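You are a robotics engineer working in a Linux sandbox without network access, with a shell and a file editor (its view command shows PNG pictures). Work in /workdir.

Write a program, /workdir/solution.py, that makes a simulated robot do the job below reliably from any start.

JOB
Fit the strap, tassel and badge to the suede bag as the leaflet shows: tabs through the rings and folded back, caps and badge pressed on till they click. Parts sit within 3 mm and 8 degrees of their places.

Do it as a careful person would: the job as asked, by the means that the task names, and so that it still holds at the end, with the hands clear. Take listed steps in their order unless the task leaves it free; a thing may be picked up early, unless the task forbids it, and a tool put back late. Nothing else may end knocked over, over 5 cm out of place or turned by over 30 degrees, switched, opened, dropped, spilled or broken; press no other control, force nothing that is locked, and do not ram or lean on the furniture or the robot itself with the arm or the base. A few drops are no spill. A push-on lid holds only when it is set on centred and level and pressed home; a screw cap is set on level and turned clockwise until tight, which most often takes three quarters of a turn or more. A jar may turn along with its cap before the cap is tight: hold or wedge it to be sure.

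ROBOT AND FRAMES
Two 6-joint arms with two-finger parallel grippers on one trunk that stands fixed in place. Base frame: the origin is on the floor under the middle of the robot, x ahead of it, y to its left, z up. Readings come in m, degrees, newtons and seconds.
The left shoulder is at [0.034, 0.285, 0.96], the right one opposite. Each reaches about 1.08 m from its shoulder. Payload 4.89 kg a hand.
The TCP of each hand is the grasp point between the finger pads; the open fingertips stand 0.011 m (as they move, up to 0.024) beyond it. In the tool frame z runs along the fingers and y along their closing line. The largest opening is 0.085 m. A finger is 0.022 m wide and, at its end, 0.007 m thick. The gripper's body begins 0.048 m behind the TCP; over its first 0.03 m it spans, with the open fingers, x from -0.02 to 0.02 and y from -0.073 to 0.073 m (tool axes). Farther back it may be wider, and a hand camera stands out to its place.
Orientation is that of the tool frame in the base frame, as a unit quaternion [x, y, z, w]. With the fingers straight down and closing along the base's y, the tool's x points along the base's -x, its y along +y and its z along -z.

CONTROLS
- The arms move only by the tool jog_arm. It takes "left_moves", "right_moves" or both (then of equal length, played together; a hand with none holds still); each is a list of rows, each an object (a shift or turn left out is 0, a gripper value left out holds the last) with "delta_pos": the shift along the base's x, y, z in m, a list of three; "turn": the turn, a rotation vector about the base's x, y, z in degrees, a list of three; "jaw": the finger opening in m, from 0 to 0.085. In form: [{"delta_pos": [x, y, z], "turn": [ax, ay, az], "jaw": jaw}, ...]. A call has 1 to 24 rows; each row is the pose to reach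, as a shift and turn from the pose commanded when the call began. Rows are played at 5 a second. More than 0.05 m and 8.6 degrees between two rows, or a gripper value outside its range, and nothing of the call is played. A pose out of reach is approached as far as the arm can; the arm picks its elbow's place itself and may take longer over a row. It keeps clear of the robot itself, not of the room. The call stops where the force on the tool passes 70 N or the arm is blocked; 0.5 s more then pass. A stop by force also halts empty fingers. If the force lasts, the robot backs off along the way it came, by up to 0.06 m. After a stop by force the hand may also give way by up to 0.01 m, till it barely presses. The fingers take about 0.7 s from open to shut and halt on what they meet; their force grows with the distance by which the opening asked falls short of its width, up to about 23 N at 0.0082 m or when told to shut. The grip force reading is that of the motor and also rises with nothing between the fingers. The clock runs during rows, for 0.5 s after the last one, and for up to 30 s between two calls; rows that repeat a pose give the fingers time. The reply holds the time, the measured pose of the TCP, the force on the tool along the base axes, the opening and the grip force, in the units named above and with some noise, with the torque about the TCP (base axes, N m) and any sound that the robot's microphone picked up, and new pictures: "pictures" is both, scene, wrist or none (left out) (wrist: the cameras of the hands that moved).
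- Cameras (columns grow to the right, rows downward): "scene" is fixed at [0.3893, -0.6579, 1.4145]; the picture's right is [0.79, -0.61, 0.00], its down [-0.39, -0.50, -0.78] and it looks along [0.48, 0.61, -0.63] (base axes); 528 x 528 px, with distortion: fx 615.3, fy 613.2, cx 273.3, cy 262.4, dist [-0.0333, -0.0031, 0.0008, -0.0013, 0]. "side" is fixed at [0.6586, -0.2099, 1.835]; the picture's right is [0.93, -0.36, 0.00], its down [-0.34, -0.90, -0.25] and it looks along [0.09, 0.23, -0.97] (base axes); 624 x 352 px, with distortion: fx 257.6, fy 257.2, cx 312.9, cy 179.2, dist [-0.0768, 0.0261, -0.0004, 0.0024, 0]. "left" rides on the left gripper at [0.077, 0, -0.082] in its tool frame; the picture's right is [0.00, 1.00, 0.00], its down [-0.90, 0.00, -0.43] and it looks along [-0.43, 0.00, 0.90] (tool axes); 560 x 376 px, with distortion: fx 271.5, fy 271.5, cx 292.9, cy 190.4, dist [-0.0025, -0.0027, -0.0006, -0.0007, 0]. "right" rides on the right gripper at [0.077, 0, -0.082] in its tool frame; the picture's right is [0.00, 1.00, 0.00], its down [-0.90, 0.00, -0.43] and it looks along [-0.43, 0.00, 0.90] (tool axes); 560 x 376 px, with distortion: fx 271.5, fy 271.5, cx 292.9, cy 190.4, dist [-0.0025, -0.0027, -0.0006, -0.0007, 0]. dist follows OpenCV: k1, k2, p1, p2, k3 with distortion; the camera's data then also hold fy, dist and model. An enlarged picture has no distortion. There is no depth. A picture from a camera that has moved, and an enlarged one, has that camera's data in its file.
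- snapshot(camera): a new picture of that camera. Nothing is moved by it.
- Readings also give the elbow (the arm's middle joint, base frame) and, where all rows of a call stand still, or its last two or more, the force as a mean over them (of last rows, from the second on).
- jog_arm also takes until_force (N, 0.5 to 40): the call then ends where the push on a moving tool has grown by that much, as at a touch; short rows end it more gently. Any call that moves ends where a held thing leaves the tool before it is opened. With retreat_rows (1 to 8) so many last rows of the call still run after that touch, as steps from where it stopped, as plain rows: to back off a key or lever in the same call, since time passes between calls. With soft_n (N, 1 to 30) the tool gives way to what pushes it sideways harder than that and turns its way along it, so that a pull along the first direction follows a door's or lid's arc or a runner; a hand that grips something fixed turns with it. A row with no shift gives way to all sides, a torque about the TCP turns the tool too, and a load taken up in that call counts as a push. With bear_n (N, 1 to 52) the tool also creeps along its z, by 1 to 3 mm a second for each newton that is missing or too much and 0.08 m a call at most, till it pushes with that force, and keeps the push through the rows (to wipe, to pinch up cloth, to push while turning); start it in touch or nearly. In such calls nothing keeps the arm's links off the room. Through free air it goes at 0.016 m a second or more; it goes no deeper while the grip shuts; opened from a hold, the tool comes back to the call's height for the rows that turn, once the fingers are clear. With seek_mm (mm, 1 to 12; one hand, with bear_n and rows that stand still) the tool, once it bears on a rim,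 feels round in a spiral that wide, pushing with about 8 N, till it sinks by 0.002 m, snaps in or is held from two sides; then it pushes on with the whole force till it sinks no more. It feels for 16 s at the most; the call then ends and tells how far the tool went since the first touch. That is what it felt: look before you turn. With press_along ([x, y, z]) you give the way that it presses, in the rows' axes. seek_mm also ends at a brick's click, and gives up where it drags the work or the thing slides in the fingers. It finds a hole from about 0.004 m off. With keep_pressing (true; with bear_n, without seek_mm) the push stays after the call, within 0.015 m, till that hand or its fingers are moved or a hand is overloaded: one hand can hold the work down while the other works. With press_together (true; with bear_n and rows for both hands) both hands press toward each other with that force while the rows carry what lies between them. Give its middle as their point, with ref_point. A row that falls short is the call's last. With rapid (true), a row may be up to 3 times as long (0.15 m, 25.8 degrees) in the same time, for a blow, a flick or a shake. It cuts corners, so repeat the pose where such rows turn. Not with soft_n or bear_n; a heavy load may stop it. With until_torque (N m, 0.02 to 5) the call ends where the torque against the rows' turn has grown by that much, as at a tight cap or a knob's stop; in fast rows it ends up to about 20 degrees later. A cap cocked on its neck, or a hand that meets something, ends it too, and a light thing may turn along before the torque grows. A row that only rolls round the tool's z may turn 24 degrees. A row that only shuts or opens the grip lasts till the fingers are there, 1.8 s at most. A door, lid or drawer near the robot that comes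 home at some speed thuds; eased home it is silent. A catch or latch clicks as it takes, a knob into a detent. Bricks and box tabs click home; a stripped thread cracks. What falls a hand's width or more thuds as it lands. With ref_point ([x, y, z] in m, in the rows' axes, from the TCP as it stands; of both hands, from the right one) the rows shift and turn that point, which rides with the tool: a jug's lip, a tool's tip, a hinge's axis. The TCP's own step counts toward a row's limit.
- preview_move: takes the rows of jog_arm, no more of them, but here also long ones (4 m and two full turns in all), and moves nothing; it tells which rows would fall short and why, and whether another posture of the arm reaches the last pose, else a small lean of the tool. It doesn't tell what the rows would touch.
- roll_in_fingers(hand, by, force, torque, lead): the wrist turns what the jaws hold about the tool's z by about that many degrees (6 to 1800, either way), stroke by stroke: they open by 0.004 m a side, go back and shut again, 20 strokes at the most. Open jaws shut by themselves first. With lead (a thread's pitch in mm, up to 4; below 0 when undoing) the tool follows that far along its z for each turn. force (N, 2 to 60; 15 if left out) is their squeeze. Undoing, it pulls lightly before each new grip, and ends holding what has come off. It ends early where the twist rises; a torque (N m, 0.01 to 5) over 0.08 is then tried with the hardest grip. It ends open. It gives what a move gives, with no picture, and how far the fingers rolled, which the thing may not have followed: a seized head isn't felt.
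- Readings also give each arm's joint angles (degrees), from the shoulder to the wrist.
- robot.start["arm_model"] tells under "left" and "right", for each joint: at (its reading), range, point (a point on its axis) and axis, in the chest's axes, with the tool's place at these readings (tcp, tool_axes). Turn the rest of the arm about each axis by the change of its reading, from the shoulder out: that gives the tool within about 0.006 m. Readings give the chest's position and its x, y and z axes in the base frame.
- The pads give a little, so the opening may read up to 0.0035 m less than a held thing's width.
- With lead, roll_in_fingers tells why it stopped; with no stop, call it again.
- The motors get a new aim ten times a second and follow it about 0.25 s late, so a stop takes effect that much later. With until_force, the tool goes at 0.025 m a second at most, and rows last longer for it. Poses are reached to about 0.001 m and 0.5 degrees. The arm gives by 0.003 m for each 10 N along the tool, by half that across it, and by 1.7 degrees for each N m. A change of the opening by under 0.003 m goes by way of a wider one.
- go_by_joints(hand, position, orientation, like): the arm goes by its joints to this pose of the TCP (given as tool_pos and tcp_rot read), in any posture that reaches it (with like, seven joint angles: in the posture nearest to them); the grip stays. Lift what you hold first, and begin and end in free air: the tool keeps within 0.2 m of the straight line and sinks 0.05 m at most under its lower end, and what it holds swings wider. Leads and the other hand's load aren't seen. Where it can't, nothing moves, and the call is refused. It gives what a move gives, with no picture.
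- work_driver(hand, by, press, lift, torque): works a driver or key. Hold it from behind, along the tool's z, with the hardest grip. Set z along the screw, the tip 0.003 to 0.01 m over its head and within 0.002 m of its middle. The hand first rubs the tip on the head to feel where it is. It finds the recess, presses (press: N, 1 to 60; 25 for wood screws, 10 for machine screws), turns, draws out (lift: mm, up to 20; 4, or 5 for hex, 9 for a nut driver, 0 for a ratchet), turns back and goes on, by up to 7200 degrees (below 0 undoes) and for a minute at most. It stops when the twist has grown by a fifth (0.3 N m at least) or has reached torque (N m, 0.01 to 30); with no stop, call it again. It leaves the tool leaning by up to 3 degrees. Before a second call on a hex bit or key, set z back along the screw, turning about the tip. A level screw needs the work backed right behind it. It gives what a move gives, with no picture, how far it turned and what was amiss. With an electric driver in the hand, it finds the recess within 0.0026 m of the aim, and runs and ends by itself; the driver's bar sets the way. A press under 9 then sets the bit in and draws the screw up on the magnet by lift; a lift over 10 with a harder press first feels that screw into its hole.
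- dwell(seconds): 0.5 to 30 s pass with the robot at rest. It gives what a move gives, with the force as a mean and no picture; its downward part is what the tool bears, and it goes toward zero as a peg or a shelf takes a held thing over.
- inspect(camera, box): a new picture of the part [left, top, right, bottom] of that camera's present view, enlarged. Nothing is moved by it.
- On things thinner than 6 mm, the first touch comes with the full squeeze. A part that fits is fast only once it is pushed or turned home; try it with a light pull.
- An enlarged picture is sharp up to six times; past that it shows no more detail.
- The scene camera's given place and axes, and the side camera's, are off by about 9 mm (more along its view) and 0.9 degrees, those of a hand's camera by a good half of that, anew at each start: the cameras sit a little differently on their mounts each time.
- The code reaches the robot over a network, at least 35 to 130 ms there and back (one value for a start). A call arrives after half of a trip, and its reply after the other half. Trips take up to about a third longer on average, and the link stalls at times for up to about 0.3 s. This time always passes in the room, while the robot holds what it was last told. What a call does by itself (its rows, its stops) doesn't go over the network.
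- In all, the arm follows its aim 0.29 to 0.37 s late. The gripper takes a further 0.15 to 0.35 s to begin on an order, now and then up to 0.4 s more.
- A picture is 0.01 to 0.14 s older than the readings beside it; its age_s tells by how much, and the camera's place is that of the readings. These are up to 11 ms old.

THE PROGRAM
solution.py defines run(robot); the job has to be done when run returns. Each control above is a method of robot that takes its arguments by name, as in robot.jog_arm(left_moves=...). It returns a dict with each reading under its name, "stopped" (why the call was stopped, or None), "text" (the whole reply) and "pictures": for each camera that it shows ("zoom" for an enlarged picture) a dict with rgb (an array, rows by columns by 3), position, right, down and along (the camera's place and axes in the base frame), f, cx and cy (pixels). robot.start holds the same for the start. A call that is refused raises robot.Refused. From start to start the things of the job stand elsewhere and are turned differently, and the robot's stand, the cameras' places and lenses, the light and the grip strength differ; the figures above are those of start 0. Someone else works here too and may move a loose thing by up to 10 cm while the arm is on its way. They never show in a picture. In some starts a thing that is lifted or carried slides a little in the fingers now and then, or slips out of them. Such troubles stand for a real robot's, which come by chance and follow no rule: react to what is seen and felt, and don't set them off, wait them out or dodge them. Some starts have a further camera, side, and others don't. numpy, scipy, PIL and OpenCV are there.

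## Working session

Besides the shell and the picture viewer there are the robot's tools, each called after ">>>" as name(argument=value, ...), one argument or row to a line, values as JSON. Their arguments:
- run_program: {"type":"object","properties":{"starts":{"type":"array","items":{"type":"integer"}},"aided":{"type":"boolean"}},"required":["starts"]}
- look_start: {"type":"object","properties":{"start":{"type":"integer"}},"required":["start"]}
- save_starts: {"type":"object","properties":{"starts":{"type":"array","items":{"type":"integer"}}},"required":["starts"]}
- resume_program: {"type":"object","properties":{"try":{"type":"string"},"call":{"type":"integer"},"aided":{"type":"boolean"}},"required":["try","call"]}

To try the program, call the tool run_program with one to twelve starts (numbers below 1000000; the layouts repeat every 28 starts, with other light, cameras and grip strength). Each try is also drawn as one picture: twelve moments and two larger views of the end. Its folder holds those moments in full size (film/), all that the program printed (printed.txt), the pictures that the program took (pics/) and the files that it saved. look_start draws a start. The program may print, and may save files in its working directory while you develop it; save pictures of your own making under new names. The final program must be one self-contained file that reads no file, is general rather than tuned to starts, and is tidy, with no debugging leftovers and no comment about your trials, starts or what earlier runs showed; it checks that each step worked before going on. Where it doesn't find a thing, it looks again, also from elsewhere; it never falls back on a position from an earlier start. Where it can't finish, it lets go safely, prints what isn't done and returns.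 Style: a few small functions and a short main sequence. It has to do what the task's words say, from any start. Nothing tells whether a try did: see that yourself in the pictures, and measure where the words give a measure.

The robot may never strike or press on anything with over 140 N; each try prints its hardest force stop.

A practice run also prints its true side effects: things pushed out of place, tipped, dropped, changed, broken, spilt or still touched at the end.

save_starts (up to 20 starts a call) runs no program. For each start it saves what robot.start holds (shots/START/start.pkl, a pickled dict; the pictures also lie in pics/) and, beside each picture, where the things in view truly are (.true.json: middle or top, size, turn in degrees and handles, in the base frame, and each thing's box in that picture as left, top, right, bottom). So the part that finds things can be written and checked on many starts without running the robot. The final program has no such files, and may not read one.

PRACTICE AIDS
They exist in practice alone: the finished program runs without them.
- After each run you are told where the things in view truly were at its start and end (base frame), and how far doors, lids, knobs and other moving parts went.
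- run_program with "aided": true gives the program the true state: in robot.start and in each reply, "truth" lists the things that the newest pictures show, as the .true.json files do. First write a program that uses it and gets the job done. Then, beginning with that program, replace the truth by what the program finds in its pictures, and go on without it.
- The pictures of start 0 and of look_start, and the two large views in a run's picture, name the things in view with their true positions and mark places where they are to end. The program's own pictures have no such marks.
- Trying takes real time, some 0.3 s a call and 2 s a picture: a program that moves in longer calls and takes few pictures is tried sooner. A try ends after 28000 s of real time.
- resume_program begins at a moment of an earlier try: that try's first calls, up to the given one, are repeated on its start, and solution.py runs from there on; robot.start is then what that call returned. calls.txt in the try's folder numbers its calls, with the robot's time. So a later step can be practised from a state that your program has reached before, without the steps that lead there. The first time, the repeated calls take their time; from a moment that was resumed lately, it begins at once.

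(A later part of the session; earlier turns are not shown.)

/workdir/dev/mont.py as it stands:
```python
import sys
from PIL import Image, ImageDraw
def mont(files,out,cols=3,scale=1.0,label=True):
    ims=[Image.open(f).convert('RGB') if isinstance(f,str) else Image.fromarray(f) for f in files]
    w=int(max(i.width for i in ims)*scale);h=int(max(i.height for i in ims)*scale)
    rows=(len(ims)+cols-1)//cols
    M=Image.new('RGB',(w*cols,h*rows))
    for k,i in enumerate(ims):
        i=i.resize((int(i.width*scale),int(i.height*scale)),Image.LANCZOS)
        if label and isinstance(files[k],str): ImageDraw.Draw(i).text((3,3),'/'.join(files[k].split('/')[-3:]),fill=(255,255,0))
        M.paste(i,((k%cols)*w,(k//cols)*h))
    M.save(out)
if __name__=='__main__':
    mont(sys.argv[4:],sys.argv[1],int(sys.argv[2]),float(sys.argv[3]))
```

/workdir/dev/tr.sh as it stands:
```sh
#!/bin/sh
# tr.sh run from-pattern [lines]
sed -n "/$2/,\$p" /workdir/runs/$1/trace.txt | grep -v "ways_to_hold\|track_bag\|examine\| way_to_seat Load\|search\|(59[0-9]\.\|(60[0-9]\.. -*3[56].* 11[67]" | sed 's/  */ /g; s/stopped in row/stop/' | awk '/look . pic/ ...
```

View /workdir/v/a.png

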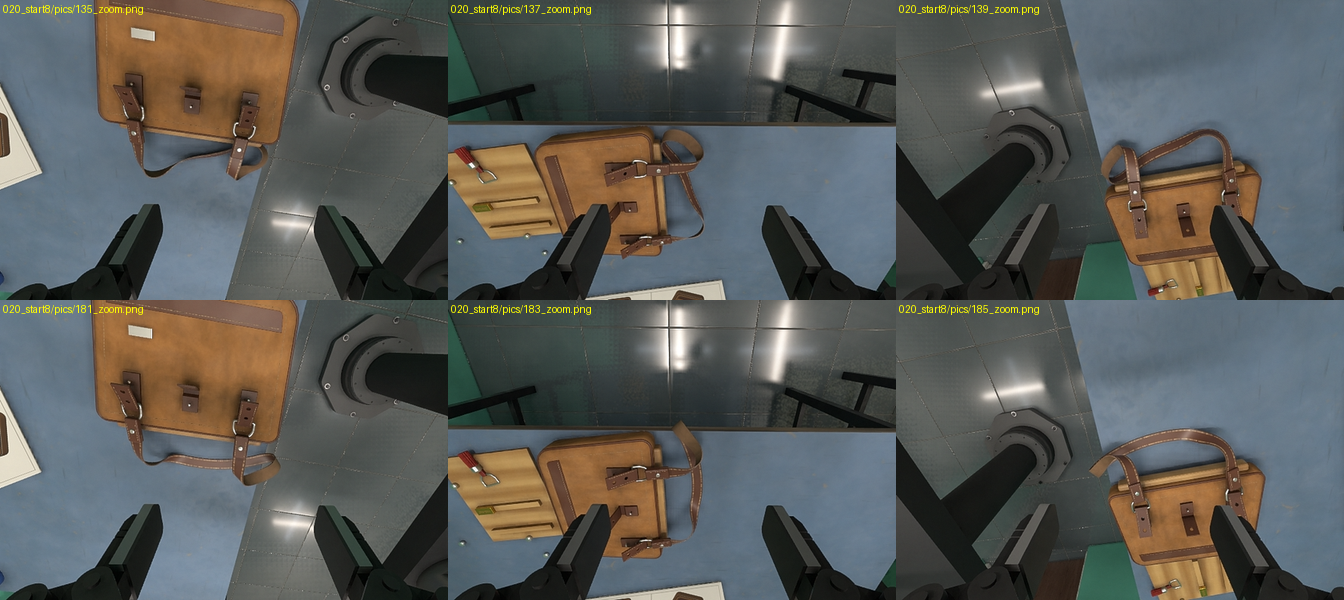

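```bash
cd /workdir && grep -n "STRAP\|LINK\|RING" src/c_things.py; cat src/e_bench.py; ls dev
```

```text
87:STRAP_TABS, TABS = (FAR_TAB, NEAR_TAB), (FAR_TAB, NEAR_TAB, MIDDLE_TAB)
104:RING = Part(
120:LINK, STRAP_END = 0.015, shift(y=0.025)
121:STRAP_AT_EASE = np.transpose([np.interp(np.arange(34), [0, 4, 7, 10, 23, 26, 29, 33], degrees) for degrees in
123:STRAP_LINK = Shape(*(line((x, -LINK, 0), (x, 0, 0), pitch=LINK / 2) for x in (-0.012, 0.012)),
160:RING_SEATS = [Seat(f"strap ring on the {tab.name}", RING, tab.root @ shift(0, 0.0262, -0.002), tab) for tab in STRAP_TABS]


# ---------------------------------------------------------------- the bench

CELL = 0.002
CELLS = np.stack(np.meshgrid(np.arange(0.4, 1.2, CELL), np.arange(-0.9, 0.9, CELL), TABLE, indexing="ij"), -1)[:, :, 0]
BOARD_CORNERS = grid([-0.1, 0.1], [-0.12, 0.12], 0)


def plan_pixels(points):
    """The columns and rows of points on a plan of the work area."""
    return (points[..., 1::-1] - CELLS[0, 0, 1::-1]) / CELL


def on_plan(plan, points):
    column, row = np.moveaxis(plan_pixels(points) + 0.5, -1, 0).astype(int)
    return plan[row.clip(0, plan.shape[0] - 1), column.clip(0, plan.shape[1] - 1)]


def pile(heights, points):
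    """Raises a plan of heights to the top of a convex thing."""
    covered = fill_hull(np.zeros(heights.shape, np.uint8), plan_pixels(points), 1) > 0
    heights[covered] = np.maximum(heights[covered], points[:, 2].max())


def standing(top):
    """The corners of a thing's top, with those under them on the table."""
    return np.vstack([top, top * (1, 1, 0) + TABLE * UP])


def widened(plan, margin):
    return cv2.dilate(plan, cv2.getStructuringElement(cv2.MORPH_ELLIPSE, (2 * round(margin / CELL) + 1,) * 2))


def depth_within(region):
    return cv2.distanceTransform(np.uint8(region), cv2.DIST_L2, 5) * CELL


def clearance(heights, poses, hull):
    """How far a thing at each pose is above a plan of heights."""
    poses = np.reshape(poses, (-1, 4, 4))
    lots = (carry(batch, hull) for batch in batches(poses, 500))
    return np.concatenate([[], *(np.min(points[..., 2] - on_plan(heights, points), 1) for points in lots)])


def colour_plan(views, colour, cells, hidden_by=()):
    """The most that any picture shows of a colour at each cell; -1 where none shows the cell."""
    plans = []
    for view in views:
        image = np.where(view.clear, view.colour(colour), -1).astype(np.float32)
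        for points in hidden_by:
            fill_hull(image, view.project(points), -1)
        plans.append(view.sample(image, view.project(cells)))
    return np.max(plans, 0)


def best_stretch(votes):
    sums = np.cumsum(votes)
    end = np.argmax(sums - np.minimum.accumulate(sums))
    return slice(end - np.argmin(sums[end::-1]), end + 1)


class Bench:
    """The robot, and what it knows of the table and of the work on it."""

    def __init__(self, robot):
        self.body = Body(robot)
        self.bag = self.board = self.tall = self.lay = None
        self.table = self.clutter = np.zeros(CELLS.shape[:2], bool)
        self.folds = dict.fromkeys(TABS, 0.0)
        self.filled = set()
        self.lead, self.duds = None, []    # where the part being fetched was last, and where none could be had

    def map_table(self, views):
        """Notes how far the table reaches and what else lies on it. What is broad, like the leaflet, is taken to be tall."""
        blue = colour_plan(views, "table", CELLS, [standing(carry(self.board, 1.04 * BOARD_CORNERS)), *self.bag_hulls()])
        votes = (blue >= 0) * (blue - 0.45)
        front = best_stretch(votes[:, np.abs(CELLS[0, :, 1]) < 0.55].sum(1)).start
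        self.table = np.zeros_like(self.table)
        self.table[front:, best_stretch(votes[front:front + 150].sum(0))] = True
        other = (depth_within(self.table) > 0.006) & (blue >= 0) & (blue < 0.5)
        self.clutter = ndimage.binary_opening(other, np.ones((2, 2)))
        broad = np.float32(widened(np.uint8(depth_within(self.clutter) > 0.04), 0.07) * self.clutter)
        if broad.any():
            fill_hull(broad, plan_pixels(CELLS[broad > 0]), 1)
        self.tall = TABLE + (2 * depth_within(broad)).clip(0, 0.3)

    def bag_hulls(self):
        return [standing(carry(self.bag, 1.04 * BAG_CORNERS)), *map(self.tab_hull, TABS)]

    def tab_hull(self, tab):
        return carry(self.bag @ tab.blade(self.folds[tab]), grid([-0.013, 0.013], [-0.006, 0.0014], [0, tab.length]))

    def ground(self):
        """A plan of the heights of what a part may lie on."""
        heights = np.full(CELLS.shape[:2], TABLE, np.float32)
        for corners in (BOARD_CORNERS, *(grid(*np.transpose(rail)) for rail in RAILS)):
            pile(heights, carry(self.board, corners))
        pile(heights, carry(self.bag, BAG_CORNERS))
        return heights

    def obstacles(self, margin, but=None):
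        """A plan of the heights of what the hands must not strike."""
        heights = np.maximum(self.ground(), self.tall)
        for tab in TABS:
            pile(heights, self.tab_hull(tab))
            for stud in tab.studs:
                pile(heights, carry(self.bag @ stud, [STUD_TOP * UP]))
        for seat in self.filled:
            if seat is not but:
                pile(heights, carry(self.bag @ seat.pose, seat.part.hull * (1, 1, 1 if seat.tab is None else 0.3)))
        return widened(heights, margin)

    def note_lying(self, part, pose, there):
        self.clutter = fill_hull(np.uint8(self.clutter), plan_pixels(carry(pose, 1.5 * part.hull)), int(there)) > 0

    def free_spot(self, hand, wish):
        """A point of bare table near a given one, well within reach and well away from the edges."""
        room = depth_within(self.table & ~self.clutter & (self.obstacles(0.01) < TABLE + 0.001))
        stretch = np.linalg.norm((CELLS - hand.base)[..., :2], axis=-1)
        cost = (np.linalg.norm(CELLS - wish, axis=-1) + 3 * (stretch - 0.82).clip(0)
                - 5 * room.clip(0, 0.055) - 2 * depth_within(self.table).clip(0, 0.15))
        return CELLS.reshape(-1, 3)[cost.argmin()]


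# ---------------------------------------------------------------- getting about

def way_over(bench, hand, goal, headroom):
    """Rows to a pose in free air that pass over everything, no higher than they need be."""
    rows = np.array([hand.pose, *hand.route(goal, step=0.035)])
    hull = hand_hull(hand.width, 0.045)
    if hand.load:
        hull = np.vstack([hull, carry(inverse(hand.load.grip), hand.load.part.hull)])
    level = rows[:, 2, 3] + (headroom - clearance(bench.obstacles(0.03), rows, hull)).clip(0)
    rows = at_height(rows, np.minimum(np.maximum.accumulate(level), np.maximum.accumulate(level[::-1])[::-1]))
    rows = hand.drawn_in(rows)
    return hand.route(*rows[gap(rows, hand.pose) > 1e-4], goal)


def travel(bench, hand, goal, jaw=None, headroom=0.018):
    park(bench, [other for other in bench.body.hands if other is not hand])
    expect_arrival(hand, bench.body.play({hand: way_over(bench, hand, goal, headroom)}, jaw), goal)


def expect_arrival(hand, reply, goal):
    if hand.load and hand.width < hand.load.width - 0.004:
        raise Setback(f"the {hand.load.part.name} slipped out of the fingers")
    if reply["stopped"] or gap(hand.pose, goal) > 0.012:
        raise Setback(f"the {hand.side} hand did not get through: {reply['stopped']}")


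def park(bench, hands):
    """Takes hands up and aside, where their cameras overlook the table."""
    routes = {hand: hand.route(at_height(hand.pose, max(hand.pose[2, 3], 0.92)), hand.rest)
              for hand in hands if gap(hand.pose, hand.rest) > 0.01 or angle(hand.pose, hand.rest) > 3}
    if routes:
        bench.body.play(routes, WIDEST)


def viewpoint(bench, hand, point, distance, roll=None, lean=0):
    """A pose from which the hand's camera sees a point, as near to a roll of the wrist and a lean as may be."""
    leans, rolls, backs = grid(np.arange(0, 51, 5), np.arange(-160, 161, 20), distance + np.array([0, 0.04, 0.1, 0.2])).T
    along = pointing(bearing(point - hand.base), leans)[:, :3, 2]
    poses = hand.rolled(point - backs[:, None] * along, along, rolls)
    cost = np.abs(leans - lean) + 0.5 * np.abs(rolls - (hand.roll(hand.pose) if roll is None else roll)) + 400 * backs
    free = hand.reaches(poses, 0.012) & (clearance(bench.obstacles(0.02), poses, hand_hull(hand.width, WIDEST)) > 0.015)
    return poses[np.argmin(cost + 1e4 * ~free)]
a1.py
a2.py
a3.py
a4.py
a5.py
a6.py
a7.py
al.py
ba0.py
ba1.py
ba2.py
base0.py
cal.pkl
closeups.py
data.py
devtools.py
e1.py
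e2.py
e3.py
e4.py
e5.py
e6.py
e7.py
e8.py
ed.py
fb.py
mont.py
off.py
rv.py
s4.py
s5.py
s6.py
s7.py
s8.py
tab.py
tr.sh
trace.py
x.py
```

```bash
cd /workdir && sed -n '/^class Body/,$p' src/a_motion.py
```

```text
class Body:
    """The robot's controls and its two hands."""

    def __init__(self, robot):
        self.robot = robot
        self.left, self.right = Hand(self, "left", 1), Hand(self, "right", -1)
        self.hands = (self.left, self.right)
        self.clicks = 0

    def call(self, name, **arguments):
        try:
            reply = getattr(self.robot, name)(**arguments)
        except self.robot.Refused as refusal:
            raise Setback(f"{name} was refused: {refusal}") from refusal
        for hand in self.hands:
            if hand.side + "_tool_pos" in reply:
                hand.read(reply)
        self.clicks += any(sound in reply["text"].partition("heard:")[2] for sound in ("click", "snap"))
        return reply

    def play(self, routes, jaw=None, **options):
        """Plays a list of poses for each hand, together; returns the last reply."""
        count = max(map(len, routes.values()))
        origin = {hand: hand.pose for hand in routes}
        for first in range(0, count, MOST_ROWS):
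            moves = {}
            for hand, poses in routes.items():
                part = [poses[min(i, len(poses) - 1)] for i in range(first, min(count, first + MOST_ROWS))]
                moves[hand.side + "_moves"] = [
                    {"delta_pos": (pose - origin[hand])[:3, 3].tolist(),
                     "turn": turn_between(origin[hand], pose).tolist(),
                     **({} if jaw is None else {"jaw": float(jaw)})} for pose in part]
                origin[hand] = part[-1]
            reply = self.call("jog_arm", **moves, **options)
            if reply["stopped"]:
                break
        return reply


class Hand:
    """One arm with its gripper and its camera."""

    def __init__(self, body, side, sign):
        self.body, self.side, self.sign = body, side, sign
        self.base = ARM_BASE * (1, sign, 1)
        self.rest = shift(0.6, 0.36 * sign, 1.17) @ pointing(0, 10)
        self.read(body.robot.start)
        self.lens = body.robot.start["pictures"][side]
        self.offset = shift(*(self.pose - camera_pose(self.lens) @ inverse(MOUNT))[:3, 3])
        self.mount, self.cast = MOUNT, np.zeros(2)
        self.load = None

    def read(self, reply):
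        self.pose = shift(*reply[self.side + "_tool_pos"])
        self.pose[:3, :3] = Rotation.from_quat(reply[self.side + "_tcp_rot"]).as_matrix()
        self.width = reply[self.side + "_width"]

    def wrist(self, position, along):
        """The forearm's end as seen from the arm's base, the elbow's axis and the way of the wrist's link."""
        middle = position - HAND_LENGTH * along - self.base
        x, y = middle[..., 0], middle[..., 1]
        swing = np.arctan2(y, x) + self.sign * np.arcsin(np.minimum(1.0, WRIST_OFFSET / np.hypot(x, y)))
        across = np.stack([-np.sin(swing), np.cos(swing), 0 * swing], -1)
        link = unit(np.cross(along, across))
        return middle - WRIST_LINK * link + self.sign * WRIST_OFFSET * across, across, link

    def roll(self, pose):
        link = self.wrist(pose[..., :3, 3], pose[..., :3, 2])[2]
        return np.degrees(np.arctan2(np.sum(link * pose[..., :3, 1], -1), -np.sum(link * pose[..., :3, 0], -1)))

    def rolled(self, position, along, roll):
        """The tool's pose at a position, with the fingers along a direction and the wrist so rolled."""
        link = self.wrist(position, along)[2]
        pose = shift(*position.T)
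        pose[..., :3, :3] = np.stack([-link, np.cross(link, along), along], -1)
        return pose @ turn(z=roll)

    def spare_reach(self, pose):
        return ARM_SPAN - np.linalg.norm(self.wrist(pose[..., :3, 3], pose[..., :3, 2])[0], axis=-1)

    def drawn_in(self, pose):
        """A pose shifted toward the arm until it is within reach."""
        inward = unit((self.base - pose[..., :3, 3]) * (1, 1, 0)).T
        return shift(*(1.3 * np.maximum(0.005 - self.spare_reach(pose), 0) * inward)) @ pose

    def reaches(self, pose, spare=0.006):
        """Whether the arm can take a pose with its forearm well above the table."""
        forearm_end, across, _ = self.wrist(pose[..., :3, 3], pose[..., :3, 2])
        return ((self.spare_reach(pose) > spare) & (np.abs(self.roll(pose)) < ROLL_LIMIT)
                & (np.abs(np.sum(across * pose[..., :3, 2], -1)) < 0.85) & (forearm_end[..., 2] > -0.13))

    def between(self, start, goal, count):
        """Poses on the straight way, with the wrist rolling the way round that its joint allows."""
        position, along = (np.linspace(start[:3, i], goal[:3, i], count + 1) for i in (3, 2))
        return self.rolled(position, unit(along), np.linspace(self.roll(start), self.roll(goal), count + 1))

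    def route(self, *poses, step=ROW_SHIFT):
        """Poses a row apart along the way through the given ones."""
        rows = []
        for start, goal in zip([self.pose, *poses], poses):
            coarse = self.between(start, goal, 5)
            sweep = 5 * max(angle(*pair) for pair in zip(coarse, coarse[1:]))
            rows.extend(self.between(start, goal, int(max(gap(start, goal) / step, sweep / ROW_TURN)) + 1)[1:])
        return rows

    def move(self, *poses, step=ROW_SHIFT, **options):
        return self.body.play({self: self.route(*poses, step=step)}, **options)

    def ease(self, goal, within, **options):
        """Moves slowly to a pose nearby, and makes up for what the arm misses it by."""
        for _ in range(4):
            if self.move(goal, goal, step=0.006, **options)["stopped"] or gap(self.pose, goal) < within:
                break

    def set_jaw(self, jaw):
        return self.body.call("jog_arm", **{self.side + "_moves": [{"jaw": float(jaw)}]})

    def look(self, point=None, span=0.0):
        """The camera's whole view, or an enlarged one that spans a length round a point."""
        size = np.array(self.lens["rgb"].shape[1::-1])
        middle = half = size / 2
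        if point is not None:
            local = carry(inverse(self.pose @ self.mount), point)
            scale = self.lens["f"] / max(local[2], 0.01)
            half = half * np.clip(scale * span / size[1], 1 / 6, 1)
            middle = np.clip(scale * local[:2] + (self.lens["cx"], self.lens["cy"]), half, size - half)
        box = [round(value) for value in (*(middle - half), *(middle + half))]
        view = View(self, self.body.call("inspect", camera=self.side, box=box)["pictures"]["zoom"])
        self.pose = view.tool
        return view
```

```bash
cd /workdir && sh dev/tr.sh 020_start13 "hang the strap" 400 150 | grep -v "follow_strap\|fit_lying 0.[0-3]\|way_to_seat\|> put_down\|> take\|survey\|let_go" | sed 's/^\(p[0-9]* \)*\(p[0-9]* \)/\2/; s/strap ring on the//' | head -75
```

```text
29 t56 ===== hang the strap
p14 32 t58 fit_lying 0.559 (745.5 264.5 745.0)y-111.8t0 TRUE d(-1.5 0.5 -0.0)y-111.0t0
p18 37 t64 fit_lying 0.423 (744.1 265.0 745.0)y-111.0t0 TRUE d(-0.1 0.0 -0.0)y-111.0t0
p19 39 t68 fit_lying 0.440 (744.3 265.0 745.0)y-111.5t0 TRUE d(-0.3 0.0 -0.0)y-111.0t0
45 t78 read_strap  left-hand tab -101 TRUE L
p23 55 t96 . l (759.0 258.9 764.1) F [0.5, -0.2, 0.3] w 0.024
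55 t96 > thread left  left-hand tab (-90.0 101.2 5.0)y0.0t0
p24 58 t103 measure_fold 0.000 TRUE left leat 0.0; middle le -0.4; right lea 0.0
58 t103 check_grip TRUE d(0.7 -0.9 0.3)y1.0t0
p25 67 t118 seat_error (1.0 0.8 0.0)y3.7t10 TRUE ring (-88.8 102.3 4.0)y3t9; left leat 49.4; middle le -0.4; right lea 0.0
p34 80 t136 fit_lying 0.414 (619.0 176.1 753.0)y-170.0t135 TRUE d(2.0 -1.1 2.0)y19.0t112
p38 87 t149 fit_lying 0.495 (742.9 134.5 751.1)y-54.4t137 TRUE d(-121.9 40.5 3.9)y19.0t112
p66 126 t202 fit_lying 0.505 (610.7 -497.9 756.0)y36.6t90 TRUE d(51.3 501.9 44.0)y4.0t9
p75 142 t234 seat_error (1.0 0.8 0.0)y3.6t10 TRUE ring (-88.8 102.3 4.0)y3t9; left leat 49.4; middle le -0.4; right lea 0.0
148 t244 read_strap  left-hand tab 422 TRUE L
148 t244 way_to_right Load[(0.0 11.1 22.3) z[ 0. 0.17 -0.98] x[-0. -1. -0.2] w0.024] (716.0 146.0 746.0)y-155.7t0 
p79 155 t260 . l (661.1 18.6 821.1) F [-0.5, -1.2, 1.0] w 0.024
159 t270 . l (721.2 136.2 769.7) F [0.2, 0.0, -0.1] w 0.024 stop 2 (left hand): F
161 t273 put_down TRUE d(-9.0 -10.0 0.0)y95.0t180
p81 164 t275 fit_lying 0.620 (706.2 134.7 743.2)y-84.2t178 TRUE d(0.8 1.3 2.8)y95.0t180
176 t295 read_strap  left-hand tab None TRUE R
176 t295 way_to_right Load[(-18.1 20.1 -0.0) z[ 1. -0. 0.] x[ 0. 1. -0.] w0.011] (792.0 168.0 760.1)y-129.2t40 
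p89 183 t311 . l (619.3 150.3 772.8) F [-0.3, -0.1, -0.2] w 0.0107
188 t321 . l (841.3 198.0 809.6) F [0.4, -0.5, 0.2] w 0.0269 left hand out of reach, approached as far as the arm can: row 6 (row 6: joint 3 at its en
188 t321 put_down TRUE d(14.0 24.0 8.9)y-145.0t63
p91 191 t324 fit_lying 0.559 (709.9 130.6 745.0)y-80.3t180 TRUE d(1.1 -0.6 1.0)y100.0t180
p92 192 t324 fit_lying 0.638 (822.8 229.9 753.4)y-105.0t143 TRUE d(0.2 0.1 -1.4)y74.0t141
p93 194 t327 fit_lying 0.589 (709.9 131.2 742.6)y-80.0t173 TRUE d(1.1 -1.2 3.4)y100.0t180
p94 196 t331 fit_lying 0.495 (711.8 130.3 746.4)y-78.6t169 TRUE d(-0.8 -0.3 -0.4)y100.0t180
202 t342 read_strap  left-hand tab None TRUE L
202 t342 way_to_right Load[(0.0 13.4 -22.6) z[-0. 0.07 1. ] x[-0. -1. 0.1] w0.024] (742.0 272.0 773.7)y-178.6t110 
p98 209 t357 . l (728.0 129.8 767.3) F [-0.1, 0.1, 0.4] w 0.0249
213 t366 . l (742.9 246.4 768.2) F [0.5, -0.5, 0.6] w 0.0402 heard: thud
214 t368 put_down TRUE d(-6.0 15.0 -17.7)y24.0t108
p101 218 t371 fit_lying 0.452 (827.7 235.8 754.8)y-150.2t112 TRUE d(-0.7 0.2 0.2)y24.0t113
228 t390 read_strap  left-hand tab 74 TRUE R
228 t390 way_to_right Load[(20.1 19.6 0.0) z[-1. 0.02 0. ] x[-0. -1. 0.] w0.011] (716.0 344.0 758.9)y-99.6t40 
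p107 234 t402 . l (845.1 223.4 771.9) F [-0.6, -0.2, 0.3] w 0.0108
236 t408 . l (732.7 324.5 783.3) F [-0.6, 0.4, -0.2] w 0.0107 stop 2 (left hand): F
239 t412 put_down TRUE d(8.0 18.0 -2.9)y54.0t107
p109 242 t415 fit_lying 0.483 (760.0 280.0 745.0)y-142.1t180 TRUE d(-0.0 0.0 1.0)y38.0t180
p115 251 t427 fit_lying 0.479 (760.7 279.0 745.0)y-142.9t180 TRUE d(-0.7 1.0 1.0)y38.0t180
p116 253 t431 fit_lying 0.448 (760.7 279.1 745.0)y-142.5t180 TRUE d(-0.7 0.9 1.0)y38.0t180
259 t442 read_strap  left-hand tab -538 TRUE L
259 t442 way_to_right Load[(0.0 8.8 -21.8) z[0. 0.36 0.93] x[-0. -0.9 0.4] w0.024] (716.0 132.0 774.4)y27.5t100 
p120 268 t457 . l (766.3 271.6 767.5) F [0.7, -0.8, 1.1] w 0.024
273 t468 . l (704.2 153.2 769.2) F [0.5, -0.2, -0.3] w 0.0401 heard: thud
274 t470 put_down TRUE d(-40.0 -31.0 -17.4)y-26.0t81
274 t470 !! hang the strap: the strap ring will not lie face up
294 t499 read_strap  right-hand tab 83 TRUE L
294 t499 way_to_right Load[(-18.1 20.7 0.0) z[ 1. -0.04 0. ] x[ 0. 1. -0.] w0.011] (774.0 90.0 760.3)y-63.2t40 
p132 300 t514 . l (669.8 123.1 770.5) F [0.3, -0.5, -0.8] w 0.0111
303 t520 . l (786.0 111.6 774.7) F [-0.1, 0.6, 3.6] w 0.0108
304 t521 . l (786.6 111.9 772.1) F [0.3, 0.7, 5.7] w 0.0108
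306 t526 put_down TRUE d(45.0 -10.0 -14.3)y-163.0t180
p134 309 t528 fit_lying 0.499 (818.7 80.2 745.0)y17.9t180 TRUE d(0.3 -0.2 1.0)y-163.0t180
p139 315 t533 fit_lying 0.457 (818.0 79.9 745.0)y16.9t180 TRUE d(1.0 0.1 1.0)y-163.0t180
p140 317 t536 fit_lying 0.454 (818.6 80.2 745.0)y17.8t180 TRUE d(0.4 -0.2 1.0)y-163.0t180
323 t547 read_strap  left-hand tab -335 TRUE L
323 t547 way_to_right Load[(-0.0 8.8 -21.8) z[0. 0.36 0.93] x[ 0. 0.9 -0.4] w0.024] (728.0 136.0 773.7)y-242.2t110 
p144 331 t564 . l (815.2 89.3 767.2) F [-0.1, 0.5, 0.2] w 0.0239
336 t575 put_down TRUE d(7.0 46.0 -27.7)y-42.0t180
p146 339 t577 fit_lying 0.466 (745.2 368.4 745.0)y-167.5t180 TRUE d(-0.2 -2.4 1.0)y13.0t180
p147 340 t577 fit_lying 0.593 (735.3 183.0 745.0)y-222.6t180 TRUE d(-0.3 -1.0 1.0)y-42.0t180
p148 342 t580 fit_lying 0.509 (734.9 182.2 745.0)y-223.0t180 TRUE d(0.1 -0.2 1.0)y-42.0t180
p149 344 t585 fit_lying 0.516 (734.9 182.4 745.0)y-222.8t180 TRUE d(0.1 -0.4 1.0)y-42.0t180
350 t596 read_strap  left-hand tab -199 TRUE L
350 t596 way_to_right Load[(0.0 11.7 -21.5) z[-0. 0.24 0.97] x[ 0. -1. 0.2] w0.024] (752.0 232.0 774.4)y-12.8t100 
p153 357 t612 . l (726.0 172.7 766.4) F [0.2, 0.2, 0.0] w 0.0238
363 t626 put_down TRUE d(-11.0 -4.0 -29.4)y151.0t0
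p155 366 t629 fit_lying 0.519 (741.8 354.0 749.3)y-130.6t178 TRUE d(1.2 2.0 -3.3)y48.0t180
p156 367 t629 fit_lying 0.592 (741.3 228.6 744.0)y-208.7t3 TRUE d(-0.3 -0.6 1.0)y151.0t0
p157 369 t632 fit_lying 0.556 (740.6 228.4 745.0)y-208.8t0 TRUE d(0.4 -0.4 0.0)y151.0t0
375 t643 read_strap  left-hand tab 51 TRUE L
p161 381 t654 . l (734.2 216.4 765.1) F [0.2, -0.5, 0.1] w 0.0241
```

```bash
cd /workdir && python dev/rv.py 3 0.8 020_start13:13,21,26,34,35,36,76,77,78
```

```text
(no output)
```

View /workdir/v/a.png

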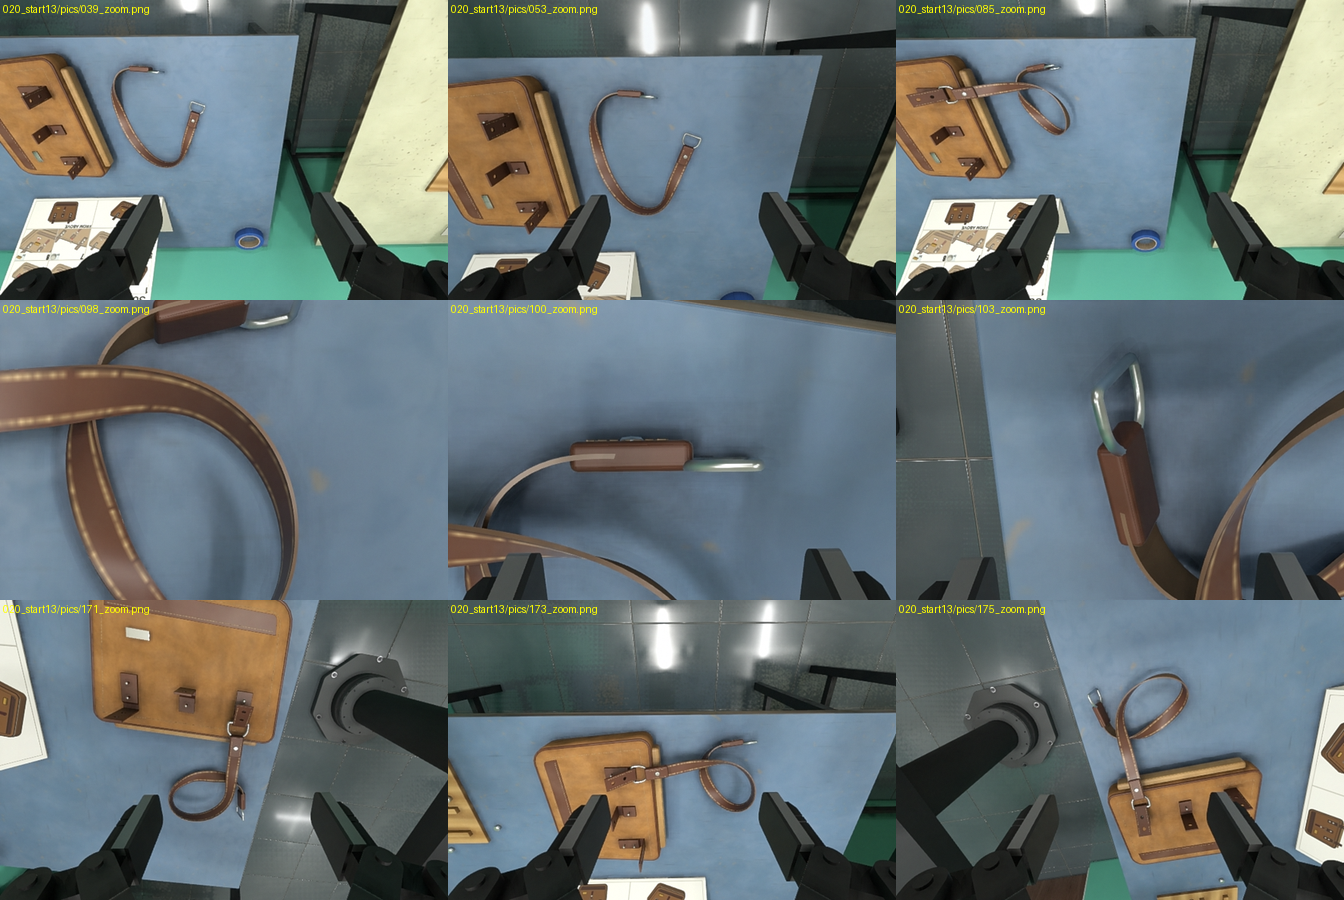

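```bash
cd /workdir && cat > dev/ts.sh <<'E'
#!/bin/sh
# short trace
sh /workdir/dev/tr.sh $1 "$2" 2000 ${4:-150} | grep -v "follow_strap\|fit_lying 0.[0-3]\|way_to_seat\|> put_down\|> take\|survey\|let_go\|measure_fold -*[0-3]\.\|check_grip TRUE d(-*0" | sed 's/^\(p[0-9]* \)*\(p[0-9]* \)/\2/; s/strap ring on the//; s/; middle le [-0-9.]*//' | head -${3:-60}
E
sh dev/ts.sh 020_start4 "hang the strap" 62 130; sed -n '104,124p' src/c_things.py
```

```text
29 t56 ===== hang the strap
p15 33 t57 fit_lying 0.447 (812.8 606.4 745.0)y-218.8t0 TRUE d(-1.8 0.6 0.0)y141.0t0
p16 35 t64 fit_lying 0.584 (811.0 606.4 745.0)y-218.8t0 TRUE d(-0.0 0.6 0.0)y141.0t0
41 t76 read_strap  left-hand tab 68 TRUE L
p20 48 t89 . l (802.2 595.2 764.6) F [0.0, 0.6, 0.3] w 0.0241
48 t89 > thread left  left-hand tab (-90.0 101.2 5.0)y0.0t0
p22 61 t115 seat_error (-1.1 0.2 0.0)y-0.3t2 TRUE ring (-90.8 102.0 6.0)y-1t9; left leat 49.7; right lea 0.0
p24 64 t119 fit_lying 0.449 (653.1 407.5 750.6)y-26.6t144 TRUE d(-1.1 -0.5 1.4)y154.0t144
p25 66 t123 fit_lying 0.442 (651.3 407.6 752.7)y-26.1t144 TRUE d(0.7 -0.6 -0.7)y154.0t144
p26 68 t127 fit_lying 0.419 (650.9 407.5 753.8)y-26.3t144 TRUE d(1.1 -0.5 -1.8)y154.0t144
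74 t138 read_strap  right-hand tab 275 TRUE R
74 t138 way_to_right Load[(13.2 14.9 -14.7) z[-0.67 0.01 0.74] x[-0. -1. 0.] w0.0225] (868.0 284.0 762.2)y-246.3t90 
p30 83 t154 . l (656.2 420.9 776.4) F [-1.5, 0.3, 7.2] w 0.0109
83 t154 !! hang the strap: the fingers did not close on the strap ring as meant
p34 91 t164 fit_lying 0.483 (642.9 408.9 754.7)y-30.5t131 TRUE d(1.1 0.1 -1.7)y149.0t130
101 t181 read_strap  right-hand tab 250 TRUE R
101 t181 way_to_right Load[(24.1 21.1 0.0) z[-1. -0.05 0. ] x[ 0. -1. 0.] w0.011] (874.0 326.0 760.3)y-239.3t40 
p40 108 t194 . l (640.3 433.2 772.0) F [-1.1, 0.4, 1.7] w 0.0109
117 t210 put_down TRUE d(8.0 4.0 -14.3)y-56.0t180
p42 120 t213 fit_lying 0.559 (881.5 329.7 745.0)y-235.4t180 TRUE d(0.5 0.3 1.0)y-56.0t180
p43 122 t215 fit_lying 0.509 (881.3 329.8 745.0)y-235.4t180 TRUE d(0.7 0.2 1.0)y-56.0t180
p44 124 t219 fit_lying 0.469 (881.4 329.7 745.0)y-235.6t180 TRUE d(0.6 0.3 1.0)y-56.0t180
130 t230 read_strap  right-hand tab 214 TRUE R
130 t230 way_to_right Load[(0.0 8.8 -21.8) z[0. 0.36 0.93] x[ 0. 0.9 -0.4] w0.024] (838.0 394.0 773.7)y-25.6t110 
p48 136 t243 . l (875.6 325.4 766.5) F [0.3, -0.7, 0.8] w 0.0239
137 t245 . l (873.1 335.8 869.4) F [1.0, 0.6, -0.3] w 0.0 stop 7 (left hand): the held thing left the tool; the commanded pose is 
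137 t245 !! hang the strap: the strap ring slipped out of the fingers
p52 145 t254 fit_lying 0.555 (889.4 325.3 745.0)y-242.5t180 TRUE d(-0.4 -0.3 1.0)y-62.0t180
p53 147 t257 fit_lying 0.473 (889.6 323.9 745.0)y-241.8t180 TRUE d(-0.6 1.1 1.0)y-62.0t180
p54 149 t261 fit_lying 0.459 (889.3 325.4 746.0)y-241.8t172 TRUE d(-0.3 -0.4 0.0)y-62.0t180
155 t272 read_strap  right-hand tab 212 TRUE R
155 t272 way_to_right Load[(-0.0 5.5 -20.9) z[0. 0.25 0.97] x[ 0. 1. -0.3] w0.024] (838.0 376.0 777.2)y-21.8t110 
p58 162 t286 . l (881.7 321.4 765.9) F [0.2, -0.2, 0.3] w 0.0243
172 t304 . l (859.9 434.5 811.0) F [0.2, -0.6, -0.4] w 0.0401 left hand out of reach, approached as far as the arm can: row 6 (row
172 t304 put_down TRUE d(-36.0 -9.0 -29.2)y119.0t180
p62 177 t307 fit_lying 0.526 (801.3 367.1 748.1)y-60.9t179 TRUE d(0.7 -0.1 -0.1)y119.0t180
p63 179 t311 fit_lying 0.477 (800.8 366.3 745.0)y-60.8t180 TRUE d(1.2 0.7 3.0)y119.0t180
187 t327 read_strap  right-hand tab -14 TRUE R
187 t327 way_to_right Load[(-0.0 -1.5 -17.0) z[-0. 0.76 0.65] x[ 0. -0.7 0.8] w0.024] (870.0 230.0 773.7)y-191.2t70 
p68 195 t342 . l (802.6 366.9 766.3) F [0.1, -1.6, 1.1] w 0.0239
199 t351 . l (873.9 247.3 772.5) F [0.9, 0.1, 1.8] w 0.0244 stop 2 (left hand): F
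201 t354 put_down TRUE d(40.0 -57.0 -17.7)y-149.0t99
p88 231 t401 fit_lying 0.430 (1049.2 -24.1 753.7)y-20.2t136 TRUE d(-139.2 197.1 2.3)y-149.0t99
p124 288 t497 seat_error (4.1 -5.0 -0.0)y-14.1t10 TRUE ring (-86.1 97.3 5.0)y-14t13; ring (135.1 125.7 -40.0)y-140t99; left leat 4
294 t507 read_strap  left-hand tab 134 TRUE L
p128 301 t522 . l (692.2 190.6 821.3) F [-0.1, -0.8, 0.4] w 0.0242
301 t522 > hang_out left
303 t531 > thread left  left-hand tab (-90.0 101.2 5.0)y0.0t0
p130 318 t553 seat_error (-1.3 -1.1 -0.0)y6.5t10 TRUE ring (-90.6 101.0 4.0)y6t11; left leat 47.4; right lea 0.0
318 t553 !! hang the strap: no loose strap ring is to be seen
p135 327 t561 fit_lying 0.447 (835.6 481.8 743.8)y-55.7t175 TRUE d(-5.6 -1.8 2.2)y124.0t180
p136 329 t566 fit_lying 0.472 (830.8 480.3 745.0)y-55.2t180 TRUE d(-0.8 -0.3 1.0)y124.0t180
p137 331 t570 fit_lying 0.438 (830.7 480.2 745.0)y-55.2t180 TRUE d(-0.7 -0.2 1.0)y124.0t180
337 t581 read_strap  right-hand tab -364 TRUE R
337 t581 way_to_right Load[(0.0 8.8 -21.8) z[0. 0.36 0.93] x[ 0. -0.9 0.4] w0.024] (868.0 284.0 774.4)y34.8t100 
p141 345 t596 . l (838.5 485.8 767.1) F [0.7, -0.5, 1.4] w 0.0238
348 t603 . l (854.5 303.1 772.1) F [0.0, 0.7, 0.8] w 0.0238 stop 2 (left hand): F
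350 t606 put_down TRUE d(14.0 -29.0 -28.4)y-161.0t180
p143 353 t609 fit_lying 0.525 (881.8 254.9 745.0)y19.0t180 TRUE d(0.2 0.1 1.0)y-161.0t180
p144 355 t612 fit_lying 0.545 (881.4 255.8 745.0)y18.9t180 TRUE d(0.6 -0.8 1.0)y-161.0t180
p145 357 t616 fit_lying 0.500 (881.8 255.1 746.7)y19.4t177 TRUE d(0.2 -0.1 -0.7)y-161.0t180
363 t627 read_strap  right-hand tab -230 TRUE R
RING = Part(
    "strap ring",
    Shape(d_ring(-0.032, 40), block((-0.0118, -0.0088, -0.0048), (0.0118, 0.033, 0.0048), 0.002),
          placed(shift(*RIVET), hoop(0.0036, 0.0066, facing=(-0.05, 1), count=16)),
          probes=[("leather", has(grid([-0.009, 0.009], [-0.006, 0.003, 0.022, 0.03], 0))),
                  ("leather", lacks(grid([-0.008, 0, 0.008], [-0.016, -0.026], 0))),
                  ("leather", lacks(hoop(0.0015, 0.0066)[::3, :3] + RIVET, UP), has(hoop(0.0015, -0.005)[::3, :3] + RIVET, -UP))]),
    hull=np.vstack([grid([-0.0184, 0.0184], [-0.033, -0.02], 0), grid([-0.012, 0.012], [-0.008, 0.033], [-0.005, 0.005])]),
    colour="leather", heart=shift(y=0.012),
    rests=shift(z=[0.005, 0.005, 0.016, 0.016, *[0.013] * 4]) @ turn(y=[0, 180, 90, -90, 45, -45, 135, -135]),
    holds=[Hold(shift(y=0.015) @ turn(z=90), 0.024, patch(0.016, -0.003, 0.004)),
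           Hold(shift(y=0.02) @ turn(y=90) @ turn(z=90), 0.011, patch(0.016, -0.005, 0.005)),
           *(Hold(shift(y=0.015) @ turn(y=roll) @ turn(z=90), 0.0225, patch(0.016, -0.006, 0.006)) for roll in (42, -42))],
    twins=shift())

# The strap is a chain of links. At ease it forms a bow: so much bends, twists and curves each link, from the left-hand ring on.
LINK, STRAP_END = 0.015, shift(y=0.025)
STRAP_AT_EASE = np.transpose([np.interp(np.arange(34), [0, 4, 7, 10, 23, 26, 29, 33], degrees) for degrees in
                              ([0, 0, 6, 9, 9, 6, 0, 0], [5, 9, 9, 0, 0, -9, -9, -5], [0, 0, -2, -3, -3, -2, 0, 0])])
STRAP_LINK = Shape(*(line((x, -LINK, 0), (x, 0, 0), pitch=LINK / 2) for x in (-0.012, 0.012)),
                   probes=[("strap", has(grid([-0.008, 0.008], [-0.008, 0], 0))),
```

```bash
cd /workdir && cat src/d_vision.py | sed -n '/^class View/,$p'; cat dev/fb.py; sed -n 1,200p dev/rv.py | grep -n "^def" 
```

```text
class View:
    """A picture from a hand's camera, with its edges and colours."""

    def __init__(self, hand, picture):
        self.hand = hand
        self.tool = hand.offset @ camera_pose(picture) @ inverse(MOUNT)
        self.focal, self.centre = picture["f"], np.array([picture["cx"], picture["cy"]]) - 0.5
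        red, green, blue = cv2.split(cv2.blur(np.log(np.asarray(picture["rgb"], np.float32) + 6), (3, 3)))
        self.tints = np.dstack([red - blue, green - (red + blue) / 2])
        self.size = red.shape[::-1]
        self.clear = self.clear_of_fingers(hand.width)
        self.maps = {}
        places, angles, weights = edge_points(np.log(np.asarray(picture["rgb"], np.float32) + 25))
        keep = self.sample(self.clear, places)
        self.weights = np.append(weights[keep], 0)
        self.index_edges(places[keep], angles[keep])

    @property
    def pose(self):
        return self.tool @ self.hand.mount

    def pixels(self, points):
        """Where points in the camera's frame are in the picture."""
        return self.centre + self.focal * points[..., :2] / np.maximum(points[..., 2:], 0.01)

    def project(self, points):
        return self.pixels(carry(inverse(self.pose), points))

    def cells(self, pixels):
        return tuple(np.clip(pixels[..., i] + 0.5, 0, self.size[i] - 1).astype(int) for i in (1, 0))

    def sample(self, image, pixels):
        return image[self.cells(pixels)]

    def clear_of_fingers(self, width):
        clear = np.zeros(self.size[::-1], np.uint8)
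        clear[2:-2, 2:-2] = 1
        for finger in finger_sections(width, margin=0.0005):
            sections = self.pixels(carry(inverse(self.hand.mount), finger))
            for pair in zip(sections, sections[1:]):
                fill_hull(clear, np.vstack(pair), 0)
        return clear > 0

    def blank_out(self, points):
        """Leaves out of account what a convex thing hides."""
        self.clear = fill_hull(np.uint8(self.clear), self.project(points), 0) > 0

    def index_edges(self, places, angles):
        """Notes for each pixel and direction the nearest edge, and for each edge its plane through the eye."""
        normals = np.column_stack([np.cos(angles), np.sin(angles)])
        planes = unit(np.column_stack([normals, -np.sum(normals * (places - self.centre), 1) / self.focal]))
        self.places = np.vstack([places, [1e4, 1e4]]).astype(np.float32)
        self.planes = np.vstack([planes, [0, 0, 0]]).astype(np.float32)
        self.nearest = np.full((EDGE_BINS, *self.clear.shape), -1, np.int32)
        for k in range(EDGE_BINS):
            chosen = np.flatnonzero(np.abs(np.sin(angles - k * np.pi / EDGE_BINS)) < 0.29)
            if len(chosen):
                numbers = np.full(self.clear.shape, -1, np.int32)
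                numbers[self.cells(places[chosen])] = chosen
                labels = cv2.distanceTransformWithLabels(np.uint8(numbers < 0), cv2.DIST_L2, 5,
                                                         labelType=cv2.DIST_LABEL_PIXEL)[1]
                self.nearest[k] = numbers[numbers >= 0][labels - 1]

    def colour(self, name):
        """How well each pixel has a colour, from 0 to 1."""
        if name not in self.maps:
            misfit = np.sum(((self.tints - self.hand.cast - COLOURS[name][:2]) / COLOURS[name][2:]) ** 2, -1)
            self.maps[name] = self.clear / (1 + (misfit / 1.5) ** 2)
        return self.maps[name]

    def match(self, shape, poses):
        """For a shape at each pose: its outline in the camera's frame, which samples of it are in sight,
        and for each the nearest edge's plane, weight and distance."""
        local = (inverse(self.pose) @ poses).astype(np.float32)
        axes, origin = local[:, :3, :3].transpose(0, 2, 1), local[:, None, :3, 3]
        rim, shown = shape.rim(-(origin @ local[:, :3, :3])[:, 0])
        rim, along = rim @ axes + origin, shape.along @ axes
        course = along[..., :2] * rim[..., 2:] - rim[..., :2] * along[..., 2:]
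        bins = np.rint(np.arctan2(course[..., 0], -course[..., 1]) * EDGE_BINS / np.pi).astype(int) % EDGE_BINS
        pixels = self.pixels(rim)
        rows, columns = self.cells(pixels)
        edges = self.nearest[bins, rows, columns]
        apart = np.maximum(np.linalg.norm(self.places[edges] - pixels, axis=-1) - 1, 0) * np.abs(rim[..., 2]) / self.focal
        planes = self.planes[edges]
        miss = np.maximum(apart, np.abs(np.sum(planes * rim, -1)))
        return rim, shown & self.clear[rows, columns], planes, self.weights[edges], miss


# ---------------------------------------------------------------- fitting shapes to pictures

def colour_likeness(shape, views, poses):
    """How well the colours at each pose are the shape's, from 0 to 1."""
    shares = []
    for colour, probes in shape.probes:
        points, normals = carry(poses, probes[:, :3]), probes[:, 3:6] @ poses[:, :3, :3].transpose(0, 2, 1)
        fitting, probed = 0.35, 0.5
        for view in views:
            pixels = view.project(points)
            in_sight = view.sample(view.clear, pixels) & (np.sum(normals * unit(view.pose[:3, 3] - points), -1) >= probes[:, 6])
            fitting = fitting + np.sum(in_sight * (1 - np.abs(view.sample(view.colour(colour), pixels) - probes[:, 7])), 1)
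            probed = probed + in_sight.sum(1)
        shares.append(fitting / probed)
    return np.exp(np.mean(np.log(shares), 0))


def likeness(shape, views, poses, tolerance):
    """How well the pictures show a shape at each pose, from 0 to 1."""
    poses = np.reshape(poses, (-1, 4, 4))
    if len(poses) > 200:
        return np.concatenate([likeness(shape, views, batch, tolerance) for batch in batches(poses, 200)])
    found, sought = 0.0, 0.0
    for view in views:
        _, shown, _, weights, miss = view.match(shape, poses)
        found = found + np.sum(shown * weights / (1 + (miss / tolerance) ** 2), 1)
        sought = sought + shown.sum(1) + 12 * shown.any(1)
    return found / np.maximum(sought, 1) * colour_likeness(shape, views, poses)


def settle(shape, views, poses, freedom, tolerances, axes=np.eye(4)):
    """Draws each pose to the nearest edges. freedom is how far it may well shift (m) and turn (degrees)
    along and about the given axes."""
    poses = np.array(poses, float).reshape(-1, 4, 4)
    basis = np.kron(np.eye(2), axes[:3, :3]) * [*freedom[:3], *np.radians(freedom[3:])]
    gone = np.zeros((len(poses), 6, 1))
    for tolerance in tolerances:
        stiffness, pull = np.tile(np.eye(6), (len(poses), 1, 1)), -gone
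        for view in views:
            rim, shown, planes, weights, miss = view.match(shape, poses)
            normals, levers = planes @ view.pose[:3, :3].T, carry(view.pose, rim) - poses[:, None, :3, 3]
            slopes = np.concatenate([normals, np.cross(levers, normals)], -1) @ basis
            weighted = slopes.transpose(0, 2, 1) * (shown * weights * (tolerance / (tolerance ** 2 + miss ** 2)) ** 2)[:, None]
            stiffness = stiffness + weighted @ slopes
            pull = pull - weighted @ np.sum(planes * rim, -1, keepdims=True)
        step = np.linalg.solve(stiffness, pull)
        gone += step
        twist = step[..., 0] @ basis.T
        poses[:, :3, :3] = Rotation.from_rotvec(twist[:, 3:]).as_matrix() @ poses[:, :3, :3]
        poses[:, :3, 3] += twist[:, :3]
    return poses


def search(shape, views, seeds, freedom, reach, tolerance, axes=np.eye(4)):
    """The likeness and pose of the best fit, from seeds that are off by up to reach."""
    poses = np.reshape(seeds, (-1, 4, 4))
    for keep, tolerances in zip((60, 20, 8), np.split(np.geomspace(reach, tolerance, 12), 3)):
        scores = likeness(shape, views, poses, tolerances[0])
        poses = settle(shape, views, poses[np.argsort(-scores)[:keep]], freedom, tolerances, axes)
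    scores = likeness(shape, views, poses, tolerance)
    return scores.max(), poses[scores.argmax()]


def batches(items, size):
    return [items[first:first + size] for first in range(0, len(items), size)]


def scattered(poses, spread, step, heights=0.0):
    """Copies of poses, shifted over a square."""
    span = np.arange(-spread, spread + step / 2, step)
    return every(shift(*grid(span, span, heights).T), poses)
# offline bench at picture i of a traced run
from rv import *
def fbench(run,i):
    R=recs(run); e=R[i]
    st=[pickle.load(open(f,'rb')) for f in sorted(glob.glob(f'/workdir/runs/{run}/state*.pkl'),key=lambda f:int(f.split('state')[-1][:-4])) if int(f.split('state')[-1][:-4])<=e['n']][-1]
    class Rb: start={'pictures':{s:st['hands'][s][3] for s in SIDES},**{s+k:v for s in SIDES for k,v in (('_tool_pos',[.6,0,1]),('_tcp_rot',[0,1,0,0]),('_width',.085))}}
    b=Bench(Rb)
    for h in b.body.hands:
        h.mount,h.cast,h.offset,_=st['hands'][h.side]; h.pose=e['tool'] if h.side==e['side'] else h.rest
    sv=[k for k in find(run,'survey') if k<=i][-2:]
    b.bag,b.board=R[sv[-1]+1]['bag'],R[sv[-1]+1]['board']; b.map_table([rview(run,k) for k in sv])
    b.bag,b.board=e['bag'],e['board']; b.folds=dict(zip(TABS,st['folds']))
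    b.filled={s for s in (*RING_SEATS,*CAP_SEATS,TASSEL_SEAT,BADGE_SEAT) if s.name in st['filled']}
    return b
8:def recs(run): return pickle.load(open(f'/workdir/runs/{run}/views.pkl','rb'))
9:def pic(run,i): return sorted(glob.glob(f'/workdir/runs/{run}/pics/*_zoom.png'),key=lambda f:int(f.split('/')[-1].split('_')[0]))[-len(recs(run)):][i]
10:def rview(run,i):
15:def find(run,*names): return [i for i,e in enumerate(recs(run)) if e['stack'][-len(names):]==list(names)]
16:def mm(v): return '('+' '.join(f'{1000*x:.1f}' for x in v)+')'
17:def ps(P): return f'{mm(P[:3,3])}y{heading(P):.1f}t{tilt(P):.0f}'
```

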